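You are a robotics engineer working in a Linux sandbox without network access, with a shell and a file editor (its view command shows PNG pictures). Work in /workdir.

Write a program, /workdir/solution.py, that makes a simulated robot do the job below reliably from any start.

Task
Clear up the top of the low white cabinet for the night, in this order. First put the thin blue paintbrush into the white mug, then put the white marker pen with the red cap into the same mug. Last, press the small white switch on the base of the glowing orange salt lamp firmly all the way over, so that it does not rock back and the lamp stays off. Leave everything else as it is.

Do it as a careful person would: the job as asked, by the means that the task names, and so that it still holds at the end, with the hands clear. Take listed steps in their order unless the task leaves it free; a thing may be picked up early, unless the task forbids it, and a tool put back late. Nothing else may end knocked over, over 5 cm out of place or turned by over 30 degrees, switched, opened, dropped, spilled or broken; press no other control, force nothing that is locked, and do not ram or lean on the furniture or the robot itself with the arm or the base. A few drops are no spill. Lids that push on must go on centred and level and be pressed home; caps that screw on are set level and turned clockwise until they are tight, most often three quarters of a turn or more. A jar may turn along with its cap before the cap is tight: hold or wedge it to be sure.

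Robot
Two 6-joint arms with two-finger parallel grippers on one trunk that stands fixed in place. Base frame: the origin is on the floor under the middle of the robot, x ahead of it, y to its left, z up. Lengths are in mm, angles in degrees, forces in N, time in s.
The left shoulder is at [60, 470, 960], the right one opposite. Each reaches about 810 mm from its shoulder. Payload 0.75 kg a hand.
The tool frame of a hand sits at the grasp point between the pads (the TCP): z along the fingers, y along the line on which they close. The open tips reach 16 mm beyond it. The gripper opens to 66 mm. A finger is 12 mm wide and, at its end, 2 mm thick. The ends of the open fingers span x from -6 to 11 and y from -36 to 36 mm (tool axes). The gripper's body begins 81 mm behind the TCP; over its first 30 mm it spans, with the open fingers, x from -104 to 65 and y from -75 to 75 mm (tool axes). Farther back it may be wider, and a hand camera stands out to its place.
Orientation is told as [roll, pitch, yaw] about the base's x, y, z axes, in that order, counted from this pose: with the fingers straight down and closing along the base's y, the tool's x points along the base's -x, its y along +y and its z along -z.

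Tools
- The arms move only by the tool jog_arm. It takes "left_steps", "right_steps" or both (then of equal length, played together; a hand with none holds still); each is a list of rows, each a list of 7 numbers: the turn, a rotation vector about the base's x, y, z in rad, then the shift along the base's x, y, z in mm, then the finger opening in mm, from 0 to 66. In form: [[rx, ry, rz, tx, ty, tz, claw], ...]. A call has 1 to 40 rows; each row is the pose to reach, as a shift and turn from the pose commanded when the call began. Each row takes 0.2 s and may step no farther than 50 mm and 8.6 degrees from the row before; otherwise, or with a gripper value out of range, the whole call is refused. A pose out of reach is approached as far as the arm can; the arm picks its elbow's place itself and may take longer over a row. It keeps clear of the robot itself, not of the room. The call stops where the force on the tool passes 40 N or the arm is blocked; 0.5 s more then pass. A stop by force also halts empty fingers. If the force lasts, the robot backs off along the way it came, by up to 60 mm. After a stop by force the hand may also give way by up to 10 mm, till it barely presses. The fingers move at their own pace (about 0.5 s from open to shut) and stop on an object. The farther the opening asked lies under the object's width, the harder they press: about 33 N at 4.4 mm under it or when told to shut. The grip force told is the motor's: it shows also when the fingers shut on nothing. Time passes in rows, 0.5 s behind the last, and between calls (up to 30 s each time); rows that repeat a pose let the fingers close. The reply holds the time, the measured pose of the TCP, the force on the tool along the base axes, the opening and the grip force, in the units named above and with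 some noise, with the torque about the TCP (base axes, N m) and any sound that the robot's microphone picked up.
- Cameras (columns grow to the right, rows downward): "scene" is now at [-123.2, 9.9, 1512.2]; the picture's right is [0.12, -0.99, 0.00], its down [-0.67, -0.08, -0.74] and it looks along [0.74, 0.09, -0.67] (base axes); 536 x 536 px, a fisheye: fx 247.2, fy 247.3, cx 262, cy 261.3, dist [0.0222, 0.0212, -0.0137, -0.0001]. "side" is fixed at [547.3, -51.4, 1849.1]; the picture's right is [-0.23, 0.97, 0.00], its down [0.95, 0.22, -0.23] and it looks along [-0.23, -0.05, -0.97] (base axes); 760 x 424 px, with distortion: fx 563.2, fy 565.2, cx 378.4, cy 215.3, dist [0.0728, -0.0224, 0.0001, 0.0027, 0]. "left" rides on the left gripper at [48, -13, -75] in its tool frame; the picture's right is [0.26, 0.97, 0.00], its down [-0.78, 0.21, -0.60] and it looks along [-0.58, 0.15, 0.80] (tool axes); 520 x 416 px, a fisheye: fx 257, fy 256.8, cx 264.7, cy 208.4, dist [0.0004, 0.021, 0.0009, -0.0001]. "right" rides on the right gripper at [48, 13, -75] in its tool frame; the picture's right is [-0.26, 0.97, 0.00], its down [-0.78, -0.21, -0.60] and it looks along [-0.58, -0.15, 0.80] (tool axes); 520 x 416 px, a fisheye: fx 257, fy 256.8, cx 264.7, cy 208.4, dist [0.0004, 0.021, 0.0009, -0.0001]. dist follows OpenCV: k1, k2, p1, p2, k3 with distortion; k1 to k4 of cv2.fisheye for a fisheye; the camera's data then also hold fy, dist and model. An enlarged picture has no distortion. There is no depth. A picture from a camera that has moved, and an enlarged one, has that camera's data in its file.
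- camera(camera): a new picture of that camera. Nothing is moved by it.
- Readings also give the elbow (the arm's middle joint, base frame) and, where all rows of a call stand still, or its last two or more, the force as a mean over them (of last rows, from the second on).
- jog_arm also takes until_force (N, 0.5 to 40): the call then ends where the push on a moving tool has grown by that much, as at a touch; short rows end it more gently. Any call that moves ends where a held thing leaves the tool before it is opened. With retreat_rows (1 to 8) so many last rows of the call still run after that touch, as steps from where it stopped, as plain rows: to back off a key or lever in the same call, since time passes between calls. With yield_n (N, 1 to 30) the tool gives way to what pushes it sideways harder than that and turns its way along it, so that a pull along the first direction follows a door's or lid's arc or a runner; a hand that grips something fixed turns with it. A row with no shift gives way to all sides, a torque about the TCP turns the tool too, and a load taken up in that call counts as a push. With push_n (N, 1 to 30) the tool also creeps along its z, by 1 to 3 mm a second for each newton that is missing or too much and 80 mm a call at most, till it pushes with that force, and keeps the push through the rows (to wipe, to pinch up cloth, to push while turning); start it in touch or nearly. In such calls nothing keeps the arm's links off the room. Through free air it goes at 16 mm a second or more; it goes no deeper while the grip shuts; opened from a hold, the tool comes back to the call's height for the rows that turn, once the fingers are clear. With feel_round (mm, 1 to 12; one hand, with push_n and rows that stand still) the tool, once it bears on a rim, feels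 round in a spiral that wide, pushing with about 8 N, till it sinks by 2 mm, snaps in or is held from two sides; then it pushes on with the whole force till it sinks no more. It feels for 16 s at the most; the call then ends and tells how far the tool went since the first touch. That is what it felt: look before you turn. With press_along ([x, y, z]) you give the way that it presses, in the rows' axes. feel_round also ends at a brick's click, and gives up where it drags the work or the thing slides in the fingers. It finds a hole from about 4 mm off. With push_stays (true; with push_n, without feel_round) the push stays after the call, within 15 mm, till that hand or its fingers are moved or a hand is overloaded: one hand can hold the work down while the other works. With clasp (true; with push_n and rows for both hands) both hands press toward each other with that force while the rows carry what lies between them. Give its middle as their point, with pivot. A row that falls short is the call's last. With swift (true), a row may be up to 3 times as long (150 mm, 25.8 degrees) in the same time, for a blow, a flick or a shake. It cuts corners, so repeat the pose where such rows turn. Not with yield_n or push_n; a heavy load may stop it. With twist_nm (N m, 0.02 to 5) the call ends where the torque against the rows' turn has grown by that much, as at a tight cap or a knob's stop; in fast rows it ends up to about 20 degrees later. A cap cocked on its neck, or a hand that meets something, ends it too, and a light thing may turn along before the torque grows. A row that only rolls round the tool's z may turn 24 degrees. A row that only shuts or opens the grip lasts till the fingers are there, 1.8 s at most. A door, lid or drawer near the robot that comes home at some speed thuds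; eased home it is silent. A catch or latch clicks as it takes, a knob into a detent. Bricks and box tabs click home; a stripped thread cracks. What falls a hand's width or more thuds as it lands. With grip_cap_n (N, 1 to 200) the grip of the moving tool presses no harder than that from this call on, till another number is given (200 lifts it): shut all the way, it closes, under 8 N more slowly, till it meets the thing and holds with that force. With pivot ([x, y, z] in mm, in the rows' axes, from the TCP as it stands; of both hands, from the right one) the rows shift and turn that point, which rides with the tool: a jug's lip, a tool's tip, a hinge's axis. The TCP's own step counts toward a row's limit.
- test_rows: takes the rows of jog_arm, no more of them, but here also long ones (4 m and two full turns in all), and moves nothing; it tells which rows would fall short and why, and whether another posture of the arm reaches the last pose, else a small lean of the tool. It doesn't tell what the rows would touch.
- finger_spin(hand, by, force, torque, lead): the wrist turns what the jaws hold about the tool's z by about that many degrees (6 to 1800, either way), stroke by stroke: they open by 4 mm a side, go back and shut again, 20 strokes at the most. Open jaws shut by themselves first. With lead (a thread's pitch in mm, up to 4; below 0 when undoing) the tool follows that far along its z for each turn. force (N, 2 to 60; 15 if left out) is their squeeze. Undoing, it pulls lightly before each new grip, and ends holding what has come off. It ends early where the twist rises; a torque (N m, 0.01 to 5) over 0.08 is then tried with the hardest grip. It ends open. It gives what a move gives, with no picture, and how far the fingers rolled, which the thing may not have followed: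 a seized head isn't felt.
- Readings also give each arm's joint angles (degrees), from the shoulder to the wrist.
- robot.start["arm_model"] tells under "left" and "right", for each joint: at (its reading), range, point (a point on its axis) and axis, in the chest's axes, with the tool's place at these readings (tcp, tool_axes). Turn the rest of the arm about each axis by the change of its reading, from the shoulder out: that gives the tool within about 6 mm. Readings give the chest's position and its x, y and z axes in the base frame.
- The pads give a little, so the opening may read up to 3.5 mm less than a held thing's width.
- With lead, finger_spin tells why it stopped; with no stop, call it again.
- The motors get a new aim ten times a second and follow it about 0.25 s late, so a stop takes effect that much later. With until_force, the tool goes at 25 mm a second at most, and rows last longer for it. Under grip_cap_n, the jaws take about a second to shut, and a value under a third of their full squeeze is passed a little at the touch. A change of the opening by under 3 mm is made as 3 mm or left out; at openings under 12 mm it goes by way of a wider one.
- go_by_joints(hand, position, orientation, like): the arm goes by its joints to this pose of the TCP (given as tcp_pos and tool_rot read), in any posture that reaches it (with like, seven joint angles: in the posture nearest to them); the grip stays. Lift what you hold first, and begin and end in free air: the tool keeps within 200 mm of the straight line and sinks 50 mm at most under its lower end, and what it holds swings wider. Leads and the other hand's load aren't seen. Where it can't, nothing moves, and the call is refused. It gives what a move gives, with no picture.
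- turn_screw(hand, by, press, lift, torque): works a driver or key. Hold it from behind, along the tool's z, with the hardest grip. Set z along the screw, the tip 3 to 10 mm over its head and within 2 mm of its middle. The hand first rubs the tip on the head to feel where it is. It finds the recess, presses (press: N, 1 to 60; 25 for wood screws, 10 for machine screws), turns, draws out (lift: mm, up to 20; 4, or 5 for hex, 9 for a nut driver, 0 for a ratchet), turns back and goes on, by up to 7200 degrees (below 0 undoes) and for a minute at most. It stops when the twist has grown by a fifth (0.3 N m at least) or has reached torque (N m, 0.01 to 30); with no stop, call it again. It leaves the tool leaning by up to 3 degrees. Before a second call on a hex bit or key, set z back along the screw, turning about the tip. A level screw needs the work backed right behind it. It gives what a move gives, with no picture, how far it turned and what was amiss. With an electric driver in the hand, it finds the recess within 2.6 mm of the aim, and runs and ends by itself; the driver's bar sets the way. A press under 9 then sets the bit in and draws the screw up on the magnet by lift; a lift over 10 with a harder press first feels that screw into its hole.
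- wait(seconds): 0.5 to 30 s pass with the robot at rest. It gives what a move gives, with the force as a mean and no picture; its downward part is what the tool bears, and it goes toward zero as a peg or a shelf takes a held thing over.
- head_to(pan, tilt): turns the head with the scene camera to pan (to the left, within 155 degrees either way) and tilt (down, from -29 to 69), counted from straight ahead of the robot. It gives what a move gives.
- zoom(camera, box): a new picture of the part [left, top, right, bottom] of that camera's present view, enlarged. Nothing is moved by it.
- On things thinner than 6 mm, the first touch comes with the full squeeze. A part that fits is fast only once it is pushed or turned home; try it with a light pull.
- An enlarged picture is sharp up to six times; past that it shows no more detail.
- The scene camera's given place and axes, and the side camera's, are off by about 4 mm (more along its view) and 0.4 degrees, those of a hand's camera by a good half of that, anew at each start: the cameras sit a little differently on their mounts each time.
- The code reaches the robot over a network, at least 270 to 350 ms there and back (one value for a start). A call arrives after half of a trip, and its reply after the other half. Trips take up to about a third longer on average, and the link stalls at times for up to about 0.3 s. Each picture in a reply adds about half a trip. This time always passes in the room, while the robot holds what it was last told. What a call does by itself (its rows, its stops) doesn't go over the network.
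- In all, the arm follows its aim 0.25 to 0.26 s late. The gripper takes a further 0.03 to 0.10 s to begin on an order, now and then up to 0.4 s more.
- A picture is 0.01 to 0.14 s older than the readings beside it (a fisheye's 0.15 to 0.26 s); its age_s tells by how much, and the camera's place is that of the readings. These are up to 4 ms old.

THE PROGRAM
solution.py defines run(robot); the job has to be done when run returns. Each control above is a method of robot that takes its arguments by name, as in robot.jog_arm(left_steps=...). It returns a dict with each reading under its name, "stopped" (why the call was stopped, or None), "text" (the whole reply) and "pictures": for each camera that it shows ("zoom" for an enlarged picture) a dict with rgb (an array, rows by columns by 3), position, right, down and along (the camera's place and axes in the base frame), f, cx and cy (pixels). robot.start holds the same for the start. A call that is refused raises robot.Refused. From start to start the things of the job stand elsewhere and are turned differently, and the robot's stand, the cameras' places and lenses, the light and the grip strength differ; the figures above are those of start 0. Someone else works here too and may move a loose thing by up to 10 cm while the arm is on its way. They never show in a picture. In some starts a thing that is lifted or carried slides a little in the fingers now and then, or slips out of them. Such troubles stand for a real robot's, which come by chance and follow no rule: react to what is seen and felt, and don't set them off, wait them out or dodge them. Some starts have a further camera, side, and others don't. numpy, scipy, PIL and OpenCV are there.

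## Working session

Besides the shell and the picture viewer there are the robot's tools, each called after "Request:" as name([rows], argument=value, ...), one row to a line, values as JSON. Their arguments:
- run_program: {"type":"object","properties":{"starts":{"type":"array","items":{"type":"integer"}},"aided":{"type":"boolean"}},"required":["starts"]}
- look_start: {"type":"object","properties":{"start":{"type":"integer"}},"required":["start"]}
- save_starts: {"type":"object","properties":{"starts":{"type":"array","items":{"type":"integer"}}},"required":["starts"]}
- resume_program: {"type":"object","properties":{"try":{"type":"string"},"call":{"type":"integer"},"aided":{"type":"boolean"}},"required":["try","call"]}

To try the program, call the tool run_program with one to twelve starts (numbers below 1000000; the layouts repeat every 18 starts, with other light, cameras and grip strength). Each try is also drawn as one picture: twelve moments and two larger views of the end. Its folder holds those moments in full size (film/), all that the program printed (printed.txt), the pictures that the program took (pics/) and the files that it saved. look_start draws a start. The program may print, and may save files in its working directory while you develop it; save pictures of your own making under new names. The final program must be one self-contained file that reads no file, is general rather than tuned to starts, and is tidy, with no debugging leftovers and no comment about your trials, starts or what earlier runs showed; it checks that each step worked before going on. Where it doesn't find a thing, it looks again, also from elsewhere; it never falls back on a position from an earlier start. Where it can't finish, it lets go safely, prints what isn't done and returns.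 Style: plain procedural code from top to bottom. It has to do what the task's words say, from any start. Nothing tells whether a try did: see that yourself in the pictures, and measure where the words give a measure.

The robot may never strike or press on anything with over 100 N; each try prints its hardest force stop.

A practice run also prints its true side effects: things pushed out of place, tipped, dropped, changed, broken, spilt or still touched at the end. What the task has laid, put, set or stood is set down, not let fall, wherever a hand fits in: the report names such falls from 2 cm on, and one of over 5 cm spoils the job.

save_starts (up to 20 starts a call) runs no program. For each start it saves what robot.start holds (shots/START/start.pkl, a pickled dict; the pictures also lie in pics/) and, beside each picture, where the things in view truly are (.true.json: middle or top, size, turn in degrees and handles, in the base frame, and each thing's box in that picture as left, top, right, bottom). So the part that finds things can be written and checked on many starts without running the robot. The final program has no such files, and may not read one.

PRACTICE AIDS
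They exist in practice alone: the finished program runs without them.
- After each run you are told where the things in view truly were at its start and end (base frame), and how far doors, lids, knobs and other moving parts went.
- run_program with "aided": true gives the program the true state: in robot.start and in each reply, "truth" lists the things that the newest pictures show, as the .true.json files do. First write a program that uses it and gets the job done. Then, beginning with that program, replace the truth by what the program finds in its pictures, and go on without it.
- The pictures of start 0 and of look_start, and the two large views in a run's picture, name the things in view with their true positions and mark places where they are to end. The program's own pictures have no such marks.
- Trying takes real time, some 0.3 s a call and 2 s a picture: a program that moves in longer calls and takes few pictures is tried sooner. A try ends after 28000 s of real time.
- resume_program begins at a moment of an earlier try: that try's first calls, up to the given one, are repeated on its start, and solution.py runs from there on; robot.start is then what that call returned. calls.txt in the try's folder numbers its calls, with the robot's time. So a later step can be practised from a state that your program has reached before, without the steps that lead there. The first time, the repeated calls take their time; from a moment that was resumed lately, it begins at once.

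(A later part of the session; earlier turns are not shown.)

View /workdir/v/side0.png

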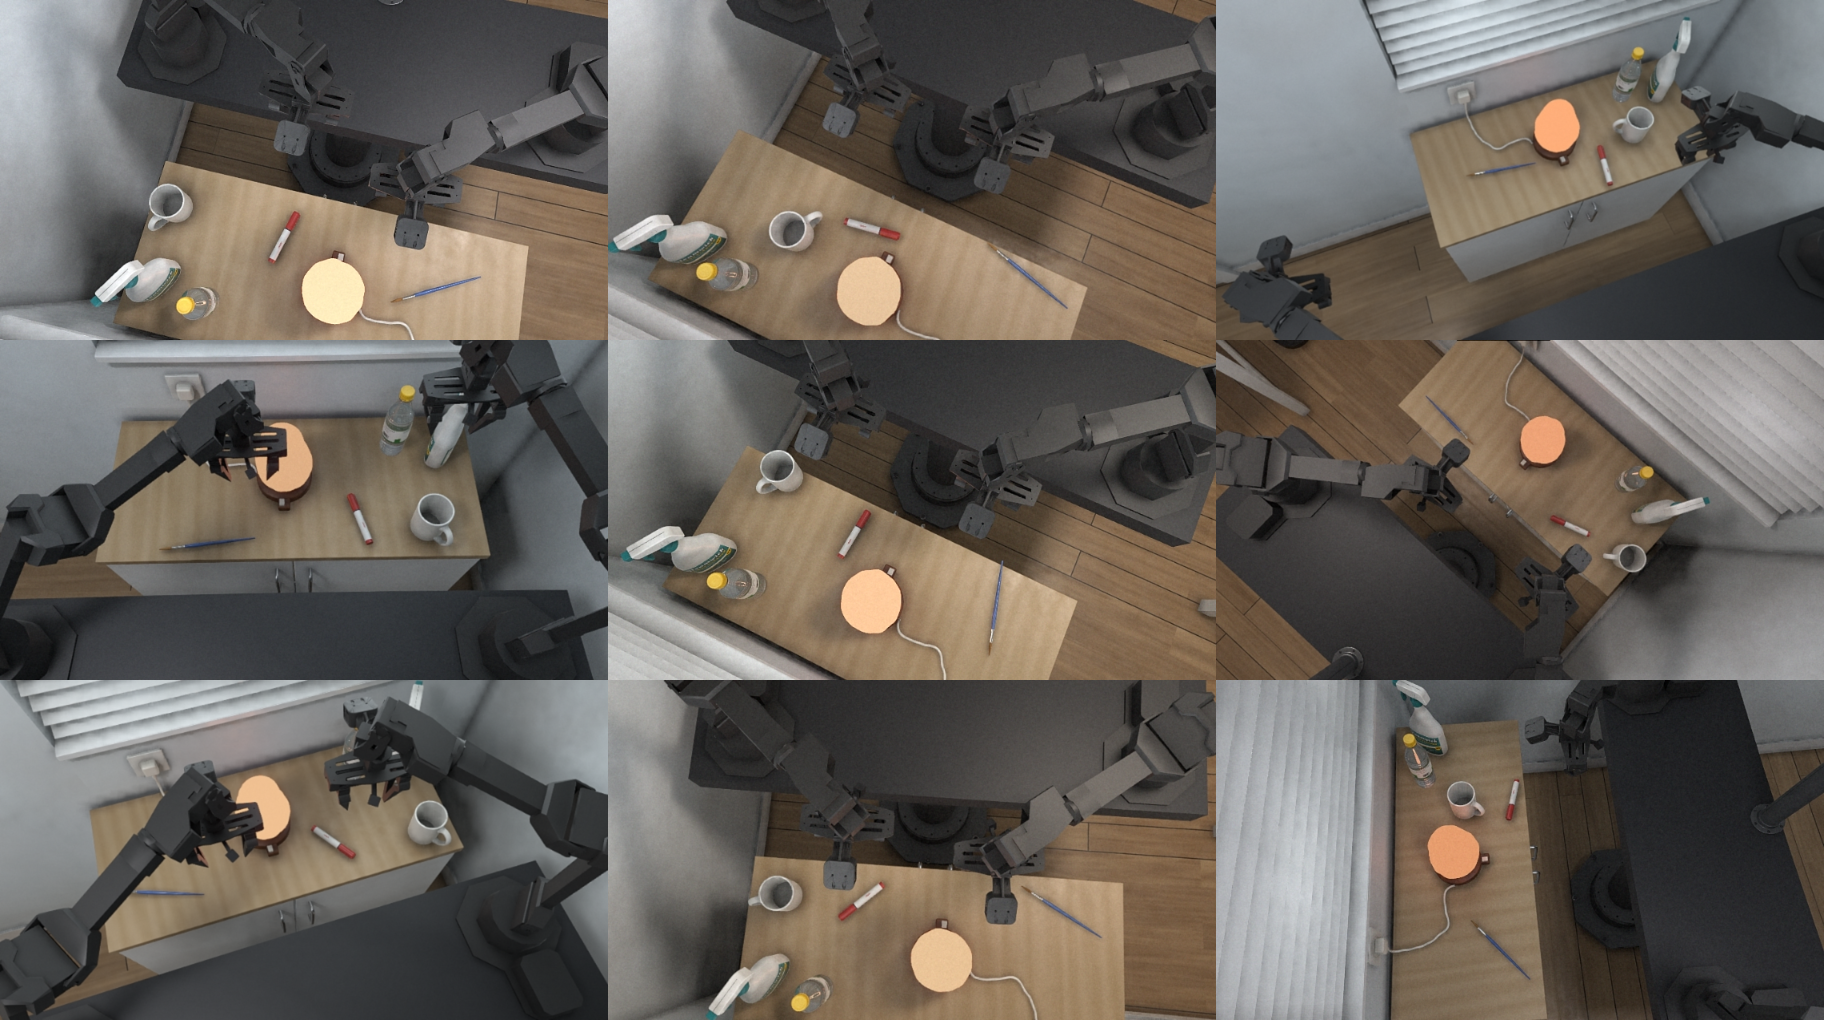

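View /workdir/v/side1.png

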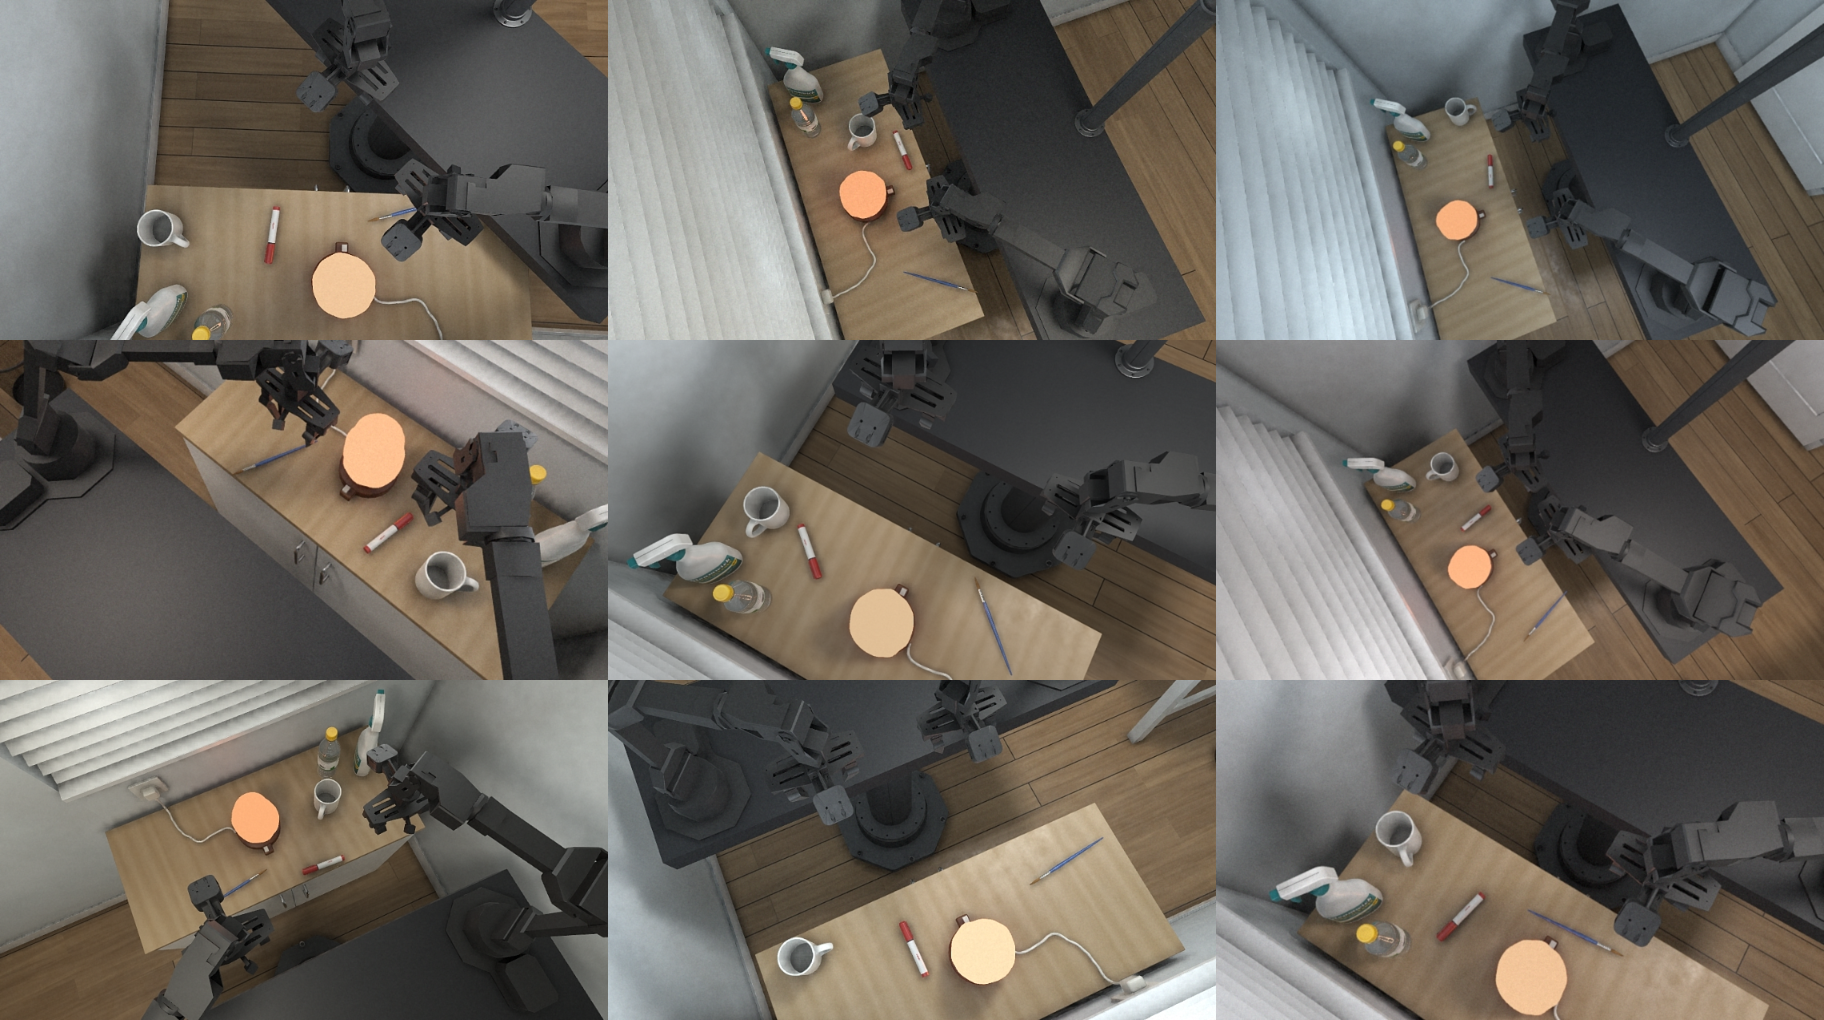

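View /workdir/v/scene0.png

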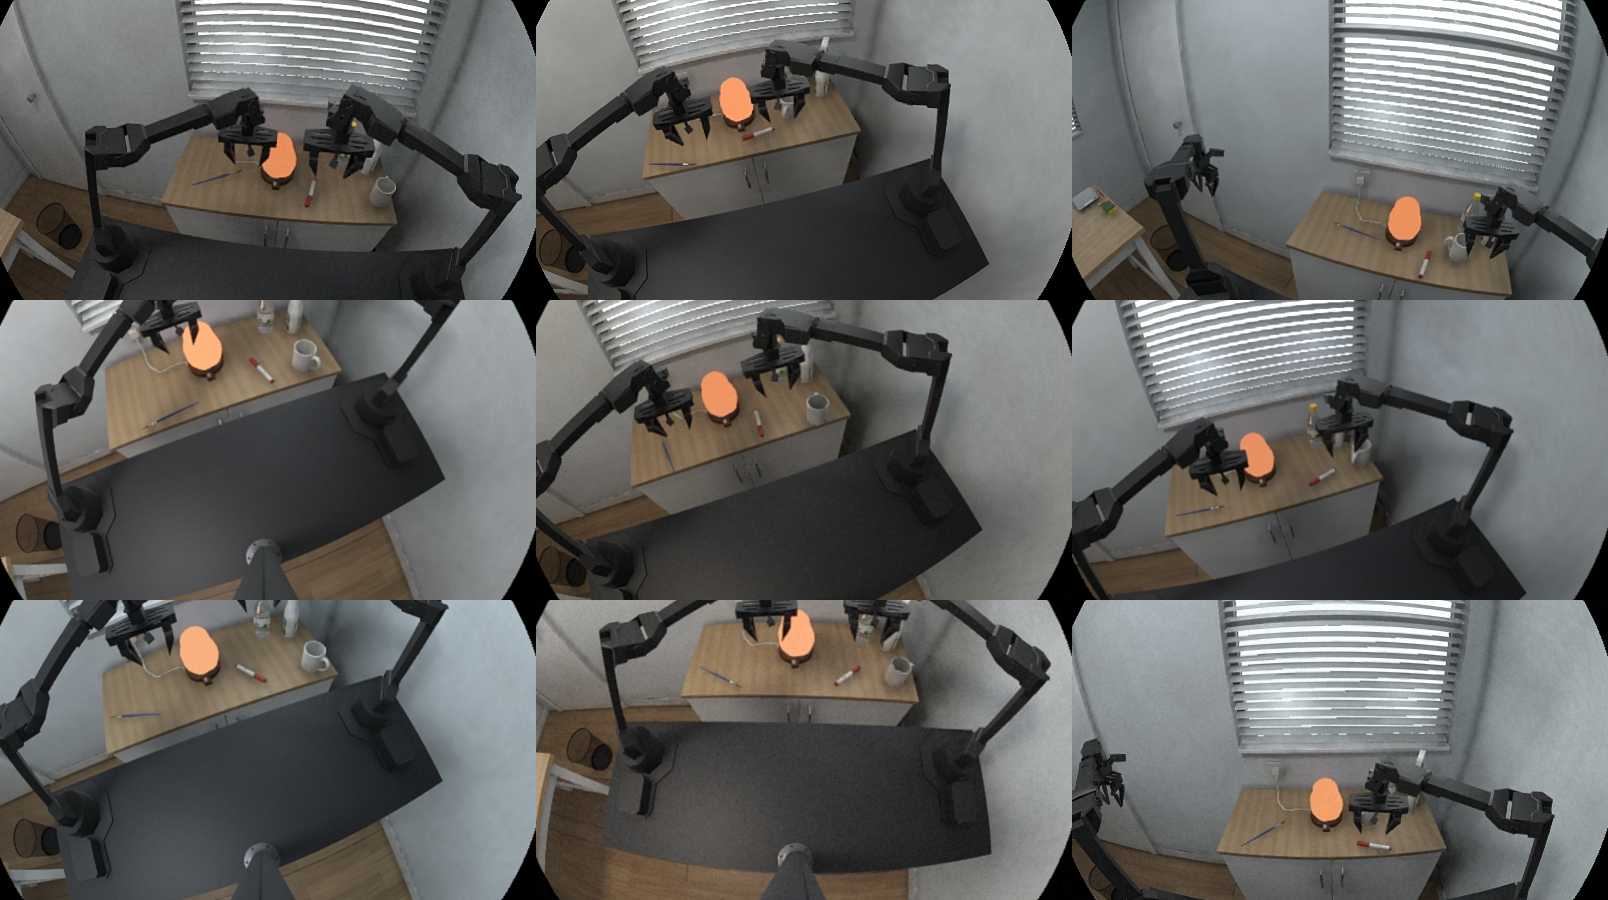

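View /workdir/v/scene1.png

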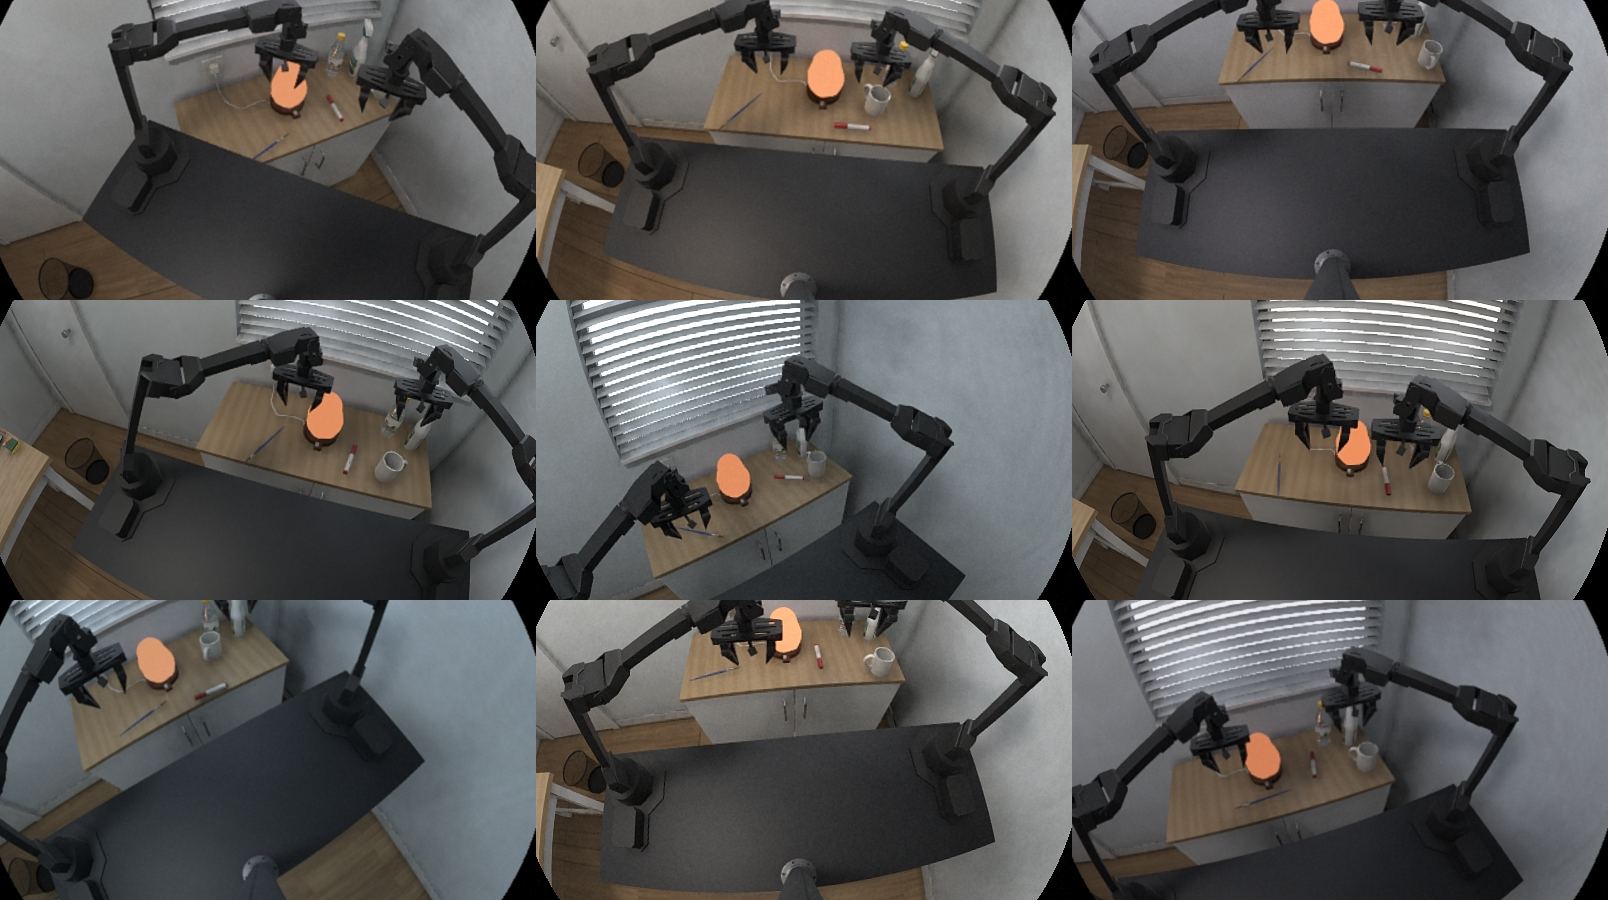

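```bash
cd /workdir; grep -h -o '{"name": "spray bottle trigger[^}]*}' shots/2/pics/*.true.json | head -2
cat > solution.py <<'EOF'
import numpy as np
def proj(p, X):
    d = np.asarray(X, float) - p['position']
    x, y, z = d @ p['right'], d @ p['down'], d @ p['along']
    if p.get('model') == 'fisheye':
        r = np.hypot(x, y); th = np.arctan2(r, z); k = p['dist']
        td = th * (1 + k[0]*th**2 + k[1]*th**4 + k[2]*th**6 + k[3]*th**8)
        return p['cx'] + p['f']*td*x/r, p['cy'] + p['fy']*td*y/r
    return p['cx'] + p['f']*x/z, p['cy'] + p['f']*y/z
def run(robot):
    s = robot.start
    print([k for k in dir(robot) if not k.startswith('_')])
    T = {t['name']: t for t in s['truth']} if isinstance(s['truth'], list) else s['truth']
    print(s['truth'])
    for cam in ('side', 'scene'):
        p = s['pictures'][cam]
        for n, h in (('lamp switch', 25), ('mug', 45), ('art brush', 70), ('marker pen', 45)):
            u, v = proj(p, T[n]['centre'])
            r = robot.zoom(camera=cam, box=[int(u-h), int(v-h), int(u+h), int(v+h)])
            z = r['pictures']['zoom']
            print(cam, n, {k: (v if k != 'rgb' else v.shape) for k, v in z.items()})
            print(r['text'])
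    r = robot.jog_arm(right_steps=[[0,0,0,10*i,0,0,66] for i in range(1,6)])
    print(r['text'], r['pictures'].keys(), r.keys())
    r = robot.test_rows(right_steps=[[0,0,0,200,0,-300,66],[0,0,0,400,0,-300,66],[0,0,0,600,0,-300,66]])
    print(r['text'], r.keys())
    r = robot.camera(camera='right')
    print(r['text'], r['pictures'].keys())
    r = robot.wait(seconds=0.5)
    print(r['text'], r['pictures'].keys())
    r = robot.head_to(pan=0, tilt=50)
    print(r['text'], r['pictures'].keys())
EOF
```

```text
{"name": "spray bottle trigger", "centre": [752.0, -398.0, 965.0], "handles": [[758.0, -402.0, 960.0]], "moves": "turns", "axis": [0.5, 0.87, 0.0], "pivot": [748.0, -396.0, 988.0], "now": -0.0, "shut_open": [0.0, 20.0]}
{"name": "spray bottle trigger", "centre": [752.0, -398.0, 965.0], "handles": [[758.0, -402.0, 960.0]], "moves": "turns", "axis": [0.5, 0.87, 0.0], "pivot": [748.0, -396.0, 988.0], "now": -0.0, "shut_open": [0.0, 20.0]}
```

Request:
run_program(starts=[3], aided=true)

```text
start 3: the program ran to its end; ended at 9 s after 13 calls; force stops 0; side effects: none; picture: runs/002_start3/film.png
truly, at the start (base frame, mm): art brush middle [324.0, 152.0, 745.0], turned 97.0 degrees; mug middle [344.0, -378.0, 787.0], turned -156.0 degrees; marker pen middle [381.0, -214.0, 749.0], turned 17.0 degrees; lamp switch middle [420.0, -25.0, 764.0], slid to 5.0 (shut -5.0, open 5.0); salt lamp middle [489.0, -30.0, 840.0], turned 90.0 degrees; lid middle [590.0, -310.0, 950.0], turned 90.0 degrees; spray bottle middle [570.0, -430.0, 875.0], turned 150.0 degrees; water bottle middle [590.0, -310.0, 846.0], turned 90.0 degrees; salt lamp cord middle [593.0, 159.0, 755.0]; salt lamp plug middle [688.0, 210.0, 860.0], turned -90.0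 degrees
truly, at the end (base frame, mm): art brush middle [324.0, 152.0, 745.0], turned 97.0 degrees; mug middle [344.0, -378.0, 787.0], turned -156.0 degrees; marker pen middle [381.0, -214.0, 749.0], turned 17.0 degrees; lamp switch middle [420.0, -25.0, 764.0], slid to 5.0 (shut -5.0, open 5.0); lid middle [590.0, -310.0, 950.0], turned 90.0 degrees; salt lamp middle [489.0, -30.0, 840.0], turned 90.0 degrees; spray bottle middle [570.0, -430.0, 875.0], turned 150.0 degrees; water bottle middle [590.0, -310.0, 846.0], turned 90.0 degrees; salt lamp cord middle [593.0, 159.0, 755.0]; salt lamp plug middle [688.0, 210.0, 860.0], turned -90.0 degrees
truly, parts that move: lamp switch slides from -5 (shut) to 5 (open) mm: 5 at the start, 5 to 5 on the way, 5 at the end
bout the tool's z of: [150.0, -190.0]
chest position: [-0.0, -0.1, 959.9]
chest axes: [[1.0, 0.0, 0.0], [0.0, 1.0, 0.0], [0.0, 0.0, 1.0]]
head pan, tilt: [-20.6, 68.8] dict_keys([]) dict_keys(['stopped', 'text', 'clock', 'left_tcp_pos', 'left_tool_rot', 'left_contact_force', 'left_wrist_torque', 'left_gripper_width', 'left_grip_force', 'left_joint angles', 'left_elbow', 'right_tcp_pos', 'right_tool_rot', 'right_contact_force', 'right_wrist_torque', 'right_gripper_width', 'right_grip_force', 'right_joint angles', 'right_elbow', "right joints allow a turn about the tool's z of", 'chest position', 'chest axes', 'head pan, tilt', 'truth', 'pictures'])
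right hand would fall short: row 2, 3 (row 2: joint 2 at its end (1 is at the shoulder); short by 189.0 mm and 0.0 degrees; no clear posture reaches the last pose from here) dict_keys(['stopped', 'text', 'right hand would fall short', 'truth', 'pictures'])
taken dict_keys(['right'])
clock: 7.0
left_tcp_pos: [353.2, 25.5, 1021.3]
left_tool_rot: [0.5, 0.5, -0.1]
left_contact_force: [-7.8, 11.3, -5.6]
left_mean force: [-7.95, 11.73, -5.65]
left_wrist_torque: [-0.19, -0.19, 0.02]
left_gripper_width: 65.9
left_grip_force: 0.1
left_joint angles: [56.6, 42.1, 0.0, 32.8, 0.2, 105.8, 56.5]
left_elbow: [195.0, 265.1, 1143.0]
right_tcp_pos: [436.6, -332.8, 1106.8]
right_tool_rot: [-0.3, 0.6, 0.0]
right_contact_force: [-17.2, -5.5, -12.2]
right_mean force: [-16.79, -5.28, -11.81]
right_wrist_torque: [0.1, -0.4, 0.0]
right_gripper_width: 65.9
right_grip_force: 0.1
right_joint angles: [20.1, 9.7, 0.0, 68.6, -0.1, 102.4, 20.0]
right_elbow: [162.9, -432.0, 1246.1]
chest position: [-0.0, -0.1, 959.9]
chest axes: [[1.0, 0.0, 0.0], [0.0, 1.0, 0.0], [0.0, 0.0, 1.0]]
head pan, tilt: [-20.6, 68.8] dict_keys([])
clock: 8.6
left_tcp_pos: [353.1, 25.5, 1016.8]
left_tool_rot: [0.8, 0.7, -0.1]
left_contact_force: [9.0, -15.5, 8.1]
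left_wrist_torque: [0.29, 0.28, -0.02]
left_gripper_width: 65.9
left_grip_force: 0.1
left_joint angles: [56.5, 42.1, 0.0, 33.7, 0.2, 105.3, 56.5]
left_elbow: [195.0, 265.1, 1143.0]
right_tcp_pos: [436.8, -332.8, 1106.9]
right_tool_rot: [-0.3, 0.5, 0.0]
right_contact_force: [-2.5, 0.0, 2.4]
right_wrist_torque: [-0.1, 0.47, -0.01]
right_gripper_width: 65.9
right_grip_force: 0.1
right_joint angles: [20.1, 9.8, 0.0, 68.5, -0.1, 102.4, 20.0]
right_elbow: [162.9, -432.0, 1246.1]
chest position: [-0.0, -0.1, 959.9]
chest axes: [[1.0, 0.0, 0.0], [0.0, 1.0, 0.0], [0.0, 0.0, 1.0]]
head pan, tilt: [0.1, 50.1] dict_keys([])
```

```bash
cd /workdir; ls runs/002_start3 runs/002_start3/pics; cat runs/002_start3/calls.txt; cut -c1-600 runs/002_start3/printed.txt | head -70; python3 -c "
import cv2,glob,numpy as np
fs=sorted(glob.glob('runs/002_start3/pics/*zoom*.png'))
ims=[cv2.resize(cv2.imread(f),(450,450)) for f in fs]
cv2.imwrite('v/a.png',np.vstack([np.hstack(ims[:4]),np.hstack(ims[4:8])]))
"
```

```text
runs/002_start3:
calls.txt
film
film.png
pics
printed.txt
solution.py

runs/002_start3/pics:
000_left.json
000_left.png
000_right.json
000_right.png
000_scene.json
000_scene.png
000_side.json
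000_side.png
001_zoom.json
001_zoom.png
002_zoom.json
002_zoom.png
003_zoom.json
003_zoom.png
004_zoom.json
004_zoom.png
005_zoom.json
005_zoom.png
006_zoom.json
006_zoom.png
007_zoom.json
007_zoom.png
008_zoom.json
008_zoom.png
012_right.json
012_right.png
1 0.2 s zoom
2 0.6 s zoom
3 1.0 s zoom
4 1.4 s zoom
5 1.9 s zoom
6 2.3 s zoom
7 2.7 s zoom
8 3.2 s zoom
9 5.1 s jog_arm
10 5.4 s test_rows
11 5.6 s camera
12 7.0 s wait
13 8.6 s head_to
['Refused', 'start']
[{'name': 'art brush', 'centre': [324.0, 152.0, 745.0], 'size': [225.0, 9.0, 10.0], 'yaw': 97.0, 'tilt': 0, 'foot_top_z': [740.0, 750.0]}, {'name': 'mug', 'centre': [344.0, -378.0, 787.0], 'size': [116.0, 78.0, 95.0], 'yaw': -156.0, 'tilt': 0, 'foot_top_z': [740.0, 835.0], 'handles': [[295.0, -400.0, 795.0]]}, {'name': 'marker pen', 'centre': [381.0, -214.0, 749.0], 'size': [135.0, 20.0, 18.0], 'yaw': 17.0, 'tilt': 0, 'foot_top_z': [740.0, 758.0]}, {'name': 'lamp switch', 'centre': [420.0, -25.0, 764.0], 'handles': [[420.0, -25.0, 765.0]], 'moves': 'slides', 'axis': [0.0, 1.0, 0.0], 'now': 5.0
side lamp switch {'position': array([ -77.7,  -71.5, 1741.4]), 'right': array([-0.0151, -0.9999,  0.    ]), 'down': array([-0.9024,  0.0137, -0.4308]), 'along': array([ 0.4307, -0.0065, -0.9025]), 'f': 4764.6, 'cx': 620.0, 'cy': 331.2, 'age_s': 0.107, 'rgb': (422, 760, 3)}
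8.46 times; it has an f, cx and cy of its own
side mug {'position': array([ -77.7,  -71.5, 1741.4]), 'right': array([-0.0151, -0.9999,  0.    ]), 'down': array([-0.9024,  0.0137, -0.4308]), 'along': array([ 0.4307, -0.0065, -0.9025]), 'f': 2658.0, 'cx': -375.5, 'cy': 146.6, 'age_s': 0.128, 'rgb': (422, 760, 3)}
4.72 times; it has an f, cx and cy of its own
side art brush {'position': array([ -77.7,  -71.5, 1741.4]), 'right': array([-0.0151, -0.9999,  0.    ]), 'down': array([-0.9024,  0.0137, -0.4308]), 'along': array([ 0.4307, -0.0065, -0.9025]), 'f': 1705.2, 'cx': 745.8, 'cy': 100.4, 'age_s': 0.127, 'rgb': (422, 760, 3)}
3.03 times; it has an f, cx and cy of its own
side marker pen {'position': array([ -77.7,  -71.5, 1741.4]), 'right': array([-0.0151, -0.9999,  0.    ]), 'down': array([-0.9024,  0.0137, -0.4308]), 'along': array([ 0.4307, -0.0065, -0.9025]), 'f': 2648.4, 'cx': 53.9, 'cy': 184.1, 'age_s': 0.138, 'rgb': (422, 760, 3)}
4.70 times; it has an f, cx and cy of its own
scene lamp switch {'position': array([-154.3,  -19.8, 1479. ]), 'right': array([-0.3515, -0.9362,  0.    ]), 'down': array([-0.8725,  0.3277, -0.3624]), 'along': array([ 0.3392, -0.1274, -0.932 ]), 'f': 1999.5, 'cx': 741.0, 'cy': 845.2, 'age_s': 0.213, 'rgb': (536, 536, 3)}
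8.09 times; it has an f, cx and cy of its own
scene mug {'position': array([-154.3,  -19.8, 1479. ]), 'right': array([-0.3515, -0.9362,  0.    ]), 'down': array([-0.8725,  0.3277, -0.3624]), 'along': array([ 0.3392, -0.1274, -0.932 ]), 'f': 1229.2, 'cx': 18.0, 'cy': 727.9, 'age_s': 0.235, 'rgb': (536, 536, 3)}
4.97 times; it has an f, cx and cy of its own
scene art brush {'position': array([-154.3,  -19.8, 1479. ]), 'right': array([-0.3515, -0.9362,  0.    ]), 'down': array([-0.8725,  0.3277, -0.3624]), 'along': array([ 0.3392, -0.1274, -0.932 ]), 'f': 747.7, 'cx': 608.8, 'cy': 372.8, 'age_s': 0.223, 'rgb': (536, 536, 3)}
3.02 times; it has an f, cx and cy of its own
scene marker pen {'position': array([-154.3,  -19.8, 1479. ]), 'right': array([-0.3515, -0.9362,  0.    ]), 'down': array([-0.8725,  0.3277, -0.3624]), 'along': array([ 0.3392, -0.1274, -0.932 ]), 'f': 1322.1, 'cx': 279.6, 'cy': 682.3, 'age_s': 0.221, 'rgb': (536, 536, 3)}
5.35 times; it has an f, cx and cy of its own
clock: 5.1
left_tcp_pos: [353.1, 25.5, 1021.2]
left_tool_rot: [0.5, 0.5, -0.1]
left_contact_force: [-9.1, 14.2, -6.6]
left_wrist_torque: [-0.2, -0.28, 0.02]
left_gripper_width: 65.9
left_grip_force: 0.1
left_joint angles: [56.6, 42.1, 0.0, 32.9, 0.2, 105.8, 56.5]
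left_elbow: [195.0, 265.1, 1143.0]
right_tcp_pos: [435.5, -332.7, 1105.8]
right_tool_rot: [-0.3, 0.6, 0.0]
right_contact_force: [-16.6, -5.6, -12.4]
right_wrist_torque: [0.15, -0.39, -0.07]
right_gripper_width: 65.9
right_grip_force: 0.1
right_joint angles: [20.1, 9.5, 0.0, 69.0, -0.1, 102.2, 20.0]
right_elbow: [161.9, -432.9, 1246.0]
right joints allow a turn about the tool's z of: [150.0, -190.0]
chest position: [-0.0, -0.1, 959.9]
chest axes: [[1.0, 0.0, 0.0], [0.0, 1.0, 0.0], [0.0, 0.0, 1.0]]
head pan, tilt: [-20.6, 68.8] dict_keys([]) dict_keys(['stopped', 'text', 'clock', 'left_tcp_pos', 'left_tool_rot', 'left_contact_force', 'left_wrist_torque', 'left_gripper_width', 'left_grip_force', 'left_joint angles', 'left_elbow', 'right_tcp_pos', 'right_tool_rot', 'right_contact_force', 'right_wrist_torque', 'right_gripper_width', 'right_grip_force', 'right_joint angles', 'right_elbow', "right joints allow a turn about the tool's z of", 'chest position', 'chest axes', 'head pan, tilt', 'truth', 'pictures'])
right hand would fall short: row 2, 3 (row 2: joint 2 at its end (1 is at the shoulder); short by 189.0 mm and 0.0 degrees; no clear posture reaches the last pose from here) dict_keys(['stopped', 'text', 'right hand would fall short', 'truth', 'pictures'])
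taken dict_keys(['right'])
clock: 7.0
left_tcp_pos: [353.2, 25.5, 1021.3]
left_tool_rot: [0.5, 0.5, -0.1]
left_contact_force: [-7.8, 11.3, -5.6]
left_mean force: [-7.95, 11.73, -5.65]
left_wrist_torque: [-0.19, -0.19, 0.02]
left_gripper_width: 65.9
left_grip_force: 0.1
left_joint angles: [56.6, 42.1, 0.0, 32.8, 0.2, 105.8, 56.5]
left_elbow: [195.0, 265.1, 1143.0]
right_tcp_pos: [436.6, -332.8, 1106.8]
right_tool_rot: [-0.3, 0.6, 0.0]
right_contact_force: [-17.2, -5.5, -12.2]
right_mean force: [-16.79, -5.28, -11.81]
right_wrist_torque: [0.1, -0.4, 0.0]
right_gripper_width: 65.9
right_grip_force: 0.1
right_joint angles: [20.1, 9.7, 0.0, 68.6, -0.1, 102.4, 20.0]
right_elbow: [162.9, -432.0, 1246.1]
chest position: [-0.0, -0.1, 959.9]
chest axes: [[1.0, 0.0, 0.0], [0.0, 1.0, 0.0], [0.0, 0.0, 1.0]]
head pan, tilt: [-20.6, 68.8] dict_keys([])
clock: 8.6
left_tcp_pos: [353.1, 25.5, 1016.8]
left_tool_rot: [0.8, 0.7, -0.1]
left_contact_force: [9.0, -15.5, 8.1]
left_wrist_torque: [0.29, 0.28, -0.02]
left_gripper_width: 65.9
left_grip_force: 0.1
```

View /workdir/v/a.png

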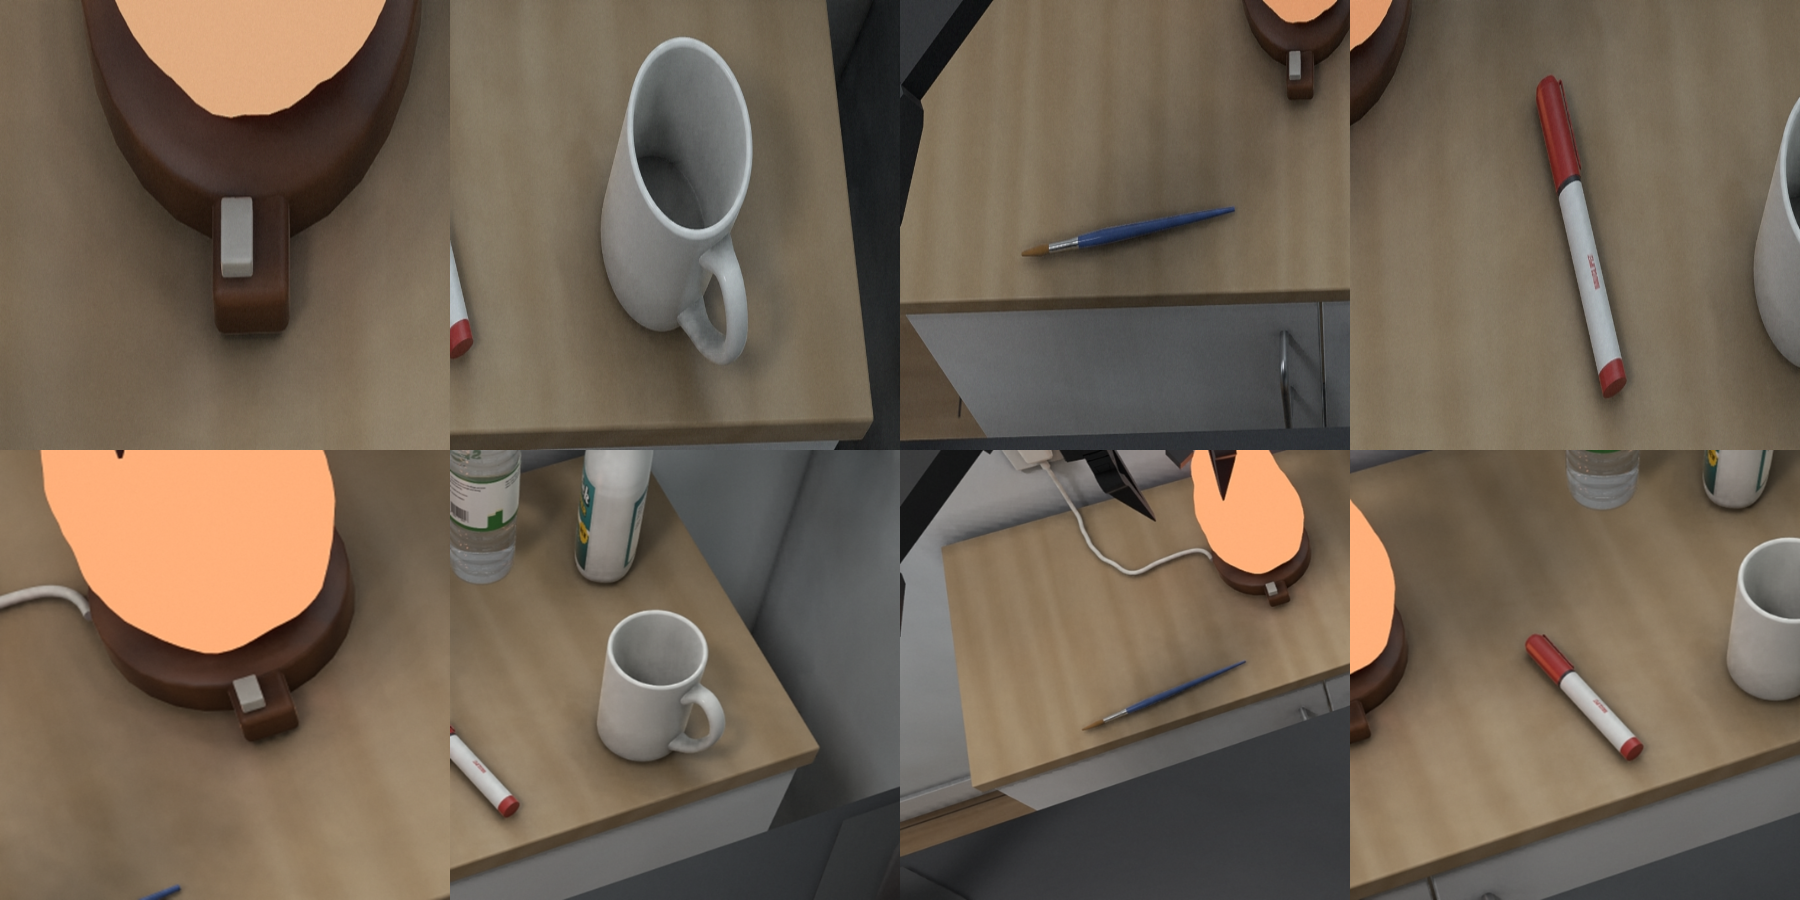

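```bash
mkdir -p /workdir/dev; cd /workdir; cat > dev/base.py <<'EOF'
import numpy as np, cv2, pickle
from scipy.spatial.transform import Rotation as Rot
np.set_printoptions(precision=1, suppress=True, linewidth=200)
R0 = np.diag([-1., 1, -1])
def pose(r, h):
    return np.array(r[h+'_tcp_pos'], float), Rot.from_euler('xyz', r[h+'_tool_rot'], degrees=True).as_matrix() @ R0
def proj(p, X):
    d = np.asarray(X, float) - p['position']
    x, y, z = d @ p['right'], d @ p['down'], d @ p['along']
    if p.get('model') == 'fisheye':
        r = np.hypot(x, y); th = np.arctan2(r, z); k = p['dist']
        td = th * (1 + k[0]*th**2 + k[1]*th**4 + k[2]*th**6 + k[3]*th**8)
        return p['cx'] + p['f']*td*x/r, p['cy'] + p['fy']*td*y/r
    return p['cx'] + p['f']*x/z, p['cy'] + p['f']*y/z
def E(r=0, p=0, y=0):
    return Rot.from_euler('xyz', [r, p, y], degrees=True).as_matrix() @ R0
CMD = {}
def init(robot):
    for h in ('left', 'right'): CMD[h] = pose(robot.start, h)
def go(robot, h, p, R, claw=66, step=30, hold=0, quiet=False, **kw):
    p0, Ra = CMD[h]
    p = np.array(p, float)
    rv = Rot.from_matrix(R @ Ra.T).as_rotvec()
    n = int(max(1, np.ceil(np.linalg.norm(p-p0)/step), np.ceil(np.degrees(np.linalg.norm(rv))/7)))
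    rows = [[*(rv*i/n), *((p-p0)*i/n), claw] for i in range(1, n+1)]
    rows += [rows[-1]]*hold
    r = robot.jog_arm(**{h+'_steps': [[float(v) for v in w] for w in rows]}, **kw)
    CMD[h] = (p, R)
    if not quiet: show(r, h, 'go')
    return r
def show(r, h, tag=''):
    p, R = pose(r, h)
    print(tag, h, 't', r['clock'], 'p', p, 'err', p-CMD[h][0], 'rot', np.degrees(Rot.from_matrix(R @ CMD[h][1].T).as_rotvec()), 'F', r[h+'_contact_force'], 'w', r[h+'_gripper_width'], r[h+'_grip_force'], 'q', r[h+'_joint angles'], r['stopped'] or '')
def zoom_at(robot, cam, pic, X, h):
    u, v = proj(pic, X)
    H, W = pic['rgb'].shape[:2]
    return robot.zoom(camera=cam, box=[int(u-h*W/H), int(v-h), int(u+h*W/H), int(v+h)])['pictures']['zoom']
EOF
cat > dev/e1.py <<'EOF'
def run(robot):
    init(robot)
    s = robot.start
    go(robot, 'left', [220, 450, 1080], E())
    r = go(robot, 'right', [220, -450, 1080], E())
    robot.head_to(pan=0, tilt=50)
    sc = robot.camera(camera='scene')['pictures']['scene']
    for y in (-230, 230):
        zoom_at(robot, 'scene', sc, [520, y, 780], 72)
    go(robot, 'left', [400, 250, 900], E())
    for i in range(6):
        show(robot.wait(seconds=1.0), 'left', 'wait')
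    zoom_at(robot, 'side', s['pictures']['side'], [400, 250, 960], 80)
    zoom_at(robot, 'scene', sc, [400, 250, 960], 45)
    go(robot, 'left', [400, 250, 780], E(), claw=40)
    for i in range(3):
        show(robot.wait(seconds=1.0), 'left', 'wait')
    r = go(robot, 'left', [400, 250, 735], E(), claw=40, step=3, until_force=4)
    print(r['text'])
    for i in range(3):
        show(robot.wait(seconds=1.0), 'left', 'wait')
    robot.camera(camera='left')
    zoom_at(robot, 'scene', sc, [400, 250, 760], 20)
    CMD['left'] = pose(r, 'left')
    p = CMD['left'][0]
    go(robot, 'left', p + [0, 0, 30], E(), claw=40)
    for i in range(2):
        show(robot.wait(seconds=1.0), 'left', 'wait')
    for z in (5, 2, 0, -2, -4, -6, -8, -10, -12, -6, 0, 6):
        go(robot, 'left', p + [0, 0, z], E(), claw=40, hold=2)
    go(robot, 'left', p + [0, 0, 100], E(), claw=0)
    for d in (2, 4, 6, 8, 6, 4, 2, 0):
        go(robot, 'left', p + [d, d, 100+d], E(), claw=0, hold=2)
    robot.camera(camera='left')
    go(robot, 'left', [400, 200, 1000], E(0, -45, -45), claw=10)
    go(robot, 'left', [380, 60, 1100], E(0, -90, -70), claw=10)
    zoom_at(robot, 'side', s['pictures']['side'], [360, 130, 1100], 100)
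    zoom_at(robot, 'scene', sc, [360, 130, 1100], 55)
    R = E(0, -90, -70) @ Rot.from_euler('z', 90, degrees=True).as_matrix()
    go(robot, 'left', [380, 60, 1100], R, claw=66)
    zoom_at(robot, 'side', s['pictures']['side'], [360, 130, 1100], 100)
    zoom_at(robot, 'scene', sc, [360, 130, 1100], 55)
EOF
cat dev/base.py dev/e1.py > solution.py
```

```text
(no output)
```

Request:
run_program(starts=[0], aided=true)

```text
start 0: the program ran to its end; ended at 84 s after 57 calls; force stops 0; side effects: none; picture: runs/003_start0/film.png
truly, at the start (base frame, mm): art brush middle [488.0, 260.0, 745.0], turned -61.0 degrees; mug middle [460.0, -401.0, 787.0], turned -22.0 degrees; marker pen middle [454.0, -117.0, 749.0], turned 166.0 degrees; lamp switch middle [470.0, 25.0, 764.0], slid to 5.0 (shut -5.0, open 5.0); salt lamp middle [539.0, 20.0, 840.0], turned 90.0 degrees; salt lamp cord middle [643.0, 209.0, 755.0]; lid middle [640.0, -260.0, 950.0], turned 90.0 degrees; salt lamp plug middle [738.0, 260.0, 860.0], turned -90.0 degrees
truly, at the end (base frame, mm): art brush middle [488.0, 260.0, 745.0], turned -61.0 degrees; mug middle [460.0, -401.0, 787.0], turned -22.0 degrees; marker pen middle [454.0, -117.0, 749.0], turned 166.0 degrees; lamp switch middle [470.0, 25.0, 764.0], slid to 5.0 (shut -5.0, open 5.0); salt lamp middle [539.0, 20.0, 840.0], turned 90.0 degrees; lid middle [640.0, -260.0, 950.0], turned 90.0 degrees
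truly, parts that move: lamp switch slides from -5 (shut) to 5 (open) mm: 5 at the start, 5 to 5 on the way, 5 at the end; spray bottle trigger turns from 0 (shut) to 20 (open) degrees: -0 at the start, -0 to -0 on the way, -0 at the end; left cabinet door turns from 0 (shut) to 105 (open) degrees: 0 at the start, 0 to 0 on the way, 0 at the end

go left t 57.9 p [402.1 250.7 756.7] err [ 2.2 -1.1 11.7] rot [-0.6 -0.6 -0.1] F [-7.9, 7.2, 21.3] w 39.2 0.0 q [32.6, 31.7, 0.0, 107.7, 0.3, 39.9, 32.1] 
go left t 59.3 p [402.  250.9 756.9] err [ 2.1 -0.9  5.9] rot [-0.6 -0.6 -0.2] F [-3.3, 3.2, 11.3] w 39.4 0.1 q [32.5, 31.7, 0.0, 107.7, 0.3, 39.9, 32.1] 
go left t 60.7 p [401.6 251.3 757.2] err [ 1.7 -0.5  0.2] rot [-0.4 -0.4  0.1] F [-1.2, 1.3, 0.6] w 40.0 0.1 q [32.5, 31.6, 0.0, 107.6, 0.3, 40.2, 32.4] 
go left t 62.1 p [398.9 253.1 757.4] err [-1.   1.3 -5.6] rot [0.1 0.4 0.1] F [3.8, -0.7, -5.6] w 40.0 0.0 q [32.5, 31.6, 0.0, 107.6, 0.2, 41.2, 32.4] 
go left t 63.7 p [396.8 254.  845.1] err [ -3.1   2.2 -11.9] rot [1.1 1.3 0.1] F [-1.3, 0.8, -9.2] w 0.0 25.9 q [32.8, 20.8, 0.0, 104.9, -0.3, 56.1, 33.0] 
go left t 65.1 p [397.9 254.2 847.3] err [ -4.    0.4 -11.7] rot [1.1 1.3 0.1] F [-0.3, -0.7, -10.0] w 0.0 25.3 q [32.7, 20.7, 0.0, 104.5, -0.3, 56.6, 32.8] 
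go left t 66.5 p [400.2 256.  849.1] err [ -3.7   0.2 -11.9] rot [1.1 1.3 0.1] F [-0.1, -0.4, -9.9] w 0.0 25.6 q [32.3, 20.6, 0.0, 104.1, -0.3, 56.9, 32.5] 
go left t 67.9 p [403.  258.  851.2] err [ -2.9   0.2 -11.8] rot [1.1 1.3 0.1] F [-1.7, 0.0, -9.3] w 0.0 25.9 q [31.8, 20.6, 0.0, 103.7, -0.3, 57.4, 32.1] 
go left t 69.3 p [404.3 259.7 852.5] err [ -3.6  -0.1 -12.5] rot [1.1 1.3 0.1] F [-0.4, -1.0, -8.8] w 0.0 25.1 q [31.5, 20.5, 0.0, 103.5, -0.3, 57.7, 31.7] 
go left t 70.7 p [404.6 259.4 852.9] err [ -1.3   1.6 -10.1] rot [1.1 1.3 0.1] F [7.2, -4.2, -6.7] w 0.0 25.4 q [31.5, 20.5, 0.0, 103.5, -0.3, 57.7, 31.7] 
go left t 72.1 p [404.5 256.  853.1] err [ 0.6  0.2 -7.9] rot [0.7 0.9 0.2] F [13.1, -8.5, -2.7] w 0.0 25.9 q [31.9, 20.5, 0.0, 103.5, -0.1, 57.2, 32.1] 
go left t 73.5 p [403.5 254.4 852.7] err [ 1.6  0.6 -6.3] rot [0.6 0.8 0.1] F [12.0, -6.5, -3.0] w 0.0 25.8 q [32.2, 20.4, 0.0, 103.6, -0.1, 57.0, 32.3] 
go left t 75.0 p [401.3 252.1 851.5] err [ 1.4  0.3 -5.5] rot [0.6 0.7 0.1] F [12.1, -6.4, -2.4] w 0.0 25.5 q [32.6, 20.4, 0.0, 104.0, -0.1, 56.6, 32.7] 
go left t 78.1 p [403.6 195.3 993. ] err [ 3.6 -4.7 -7. ] rot [ 0.4  1.3 -0.8] F [12.3, -9.5, 0.0] w 10.0 0.1 q [35.1, -5.2, 0.0, 120.3, 20.3, 23.1, -26.3] 
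go left t 80.5 p [ 384.2   59.1 1099.6] err [ 4.2 -0.9 -0.4] rot [ 0.3  0.5 -0.2] F [-9.6, 9.8, 1.6] w 10.0 0.1 q [41.0, 4.3, 0.0, 116.5, 132.0, 40.9, -139.9] 
go left t 83.4 p [ 383.    57.9 1100.4] err [ 3.  -2.1  0.4] rot [-16.4  50.   -1.1] F [-9.9, 8.6, -1.2] w 66.0 0.1 q [40.6, 4.5, 0.0, 115.6, 128.8, 41.3, -175.1]
```

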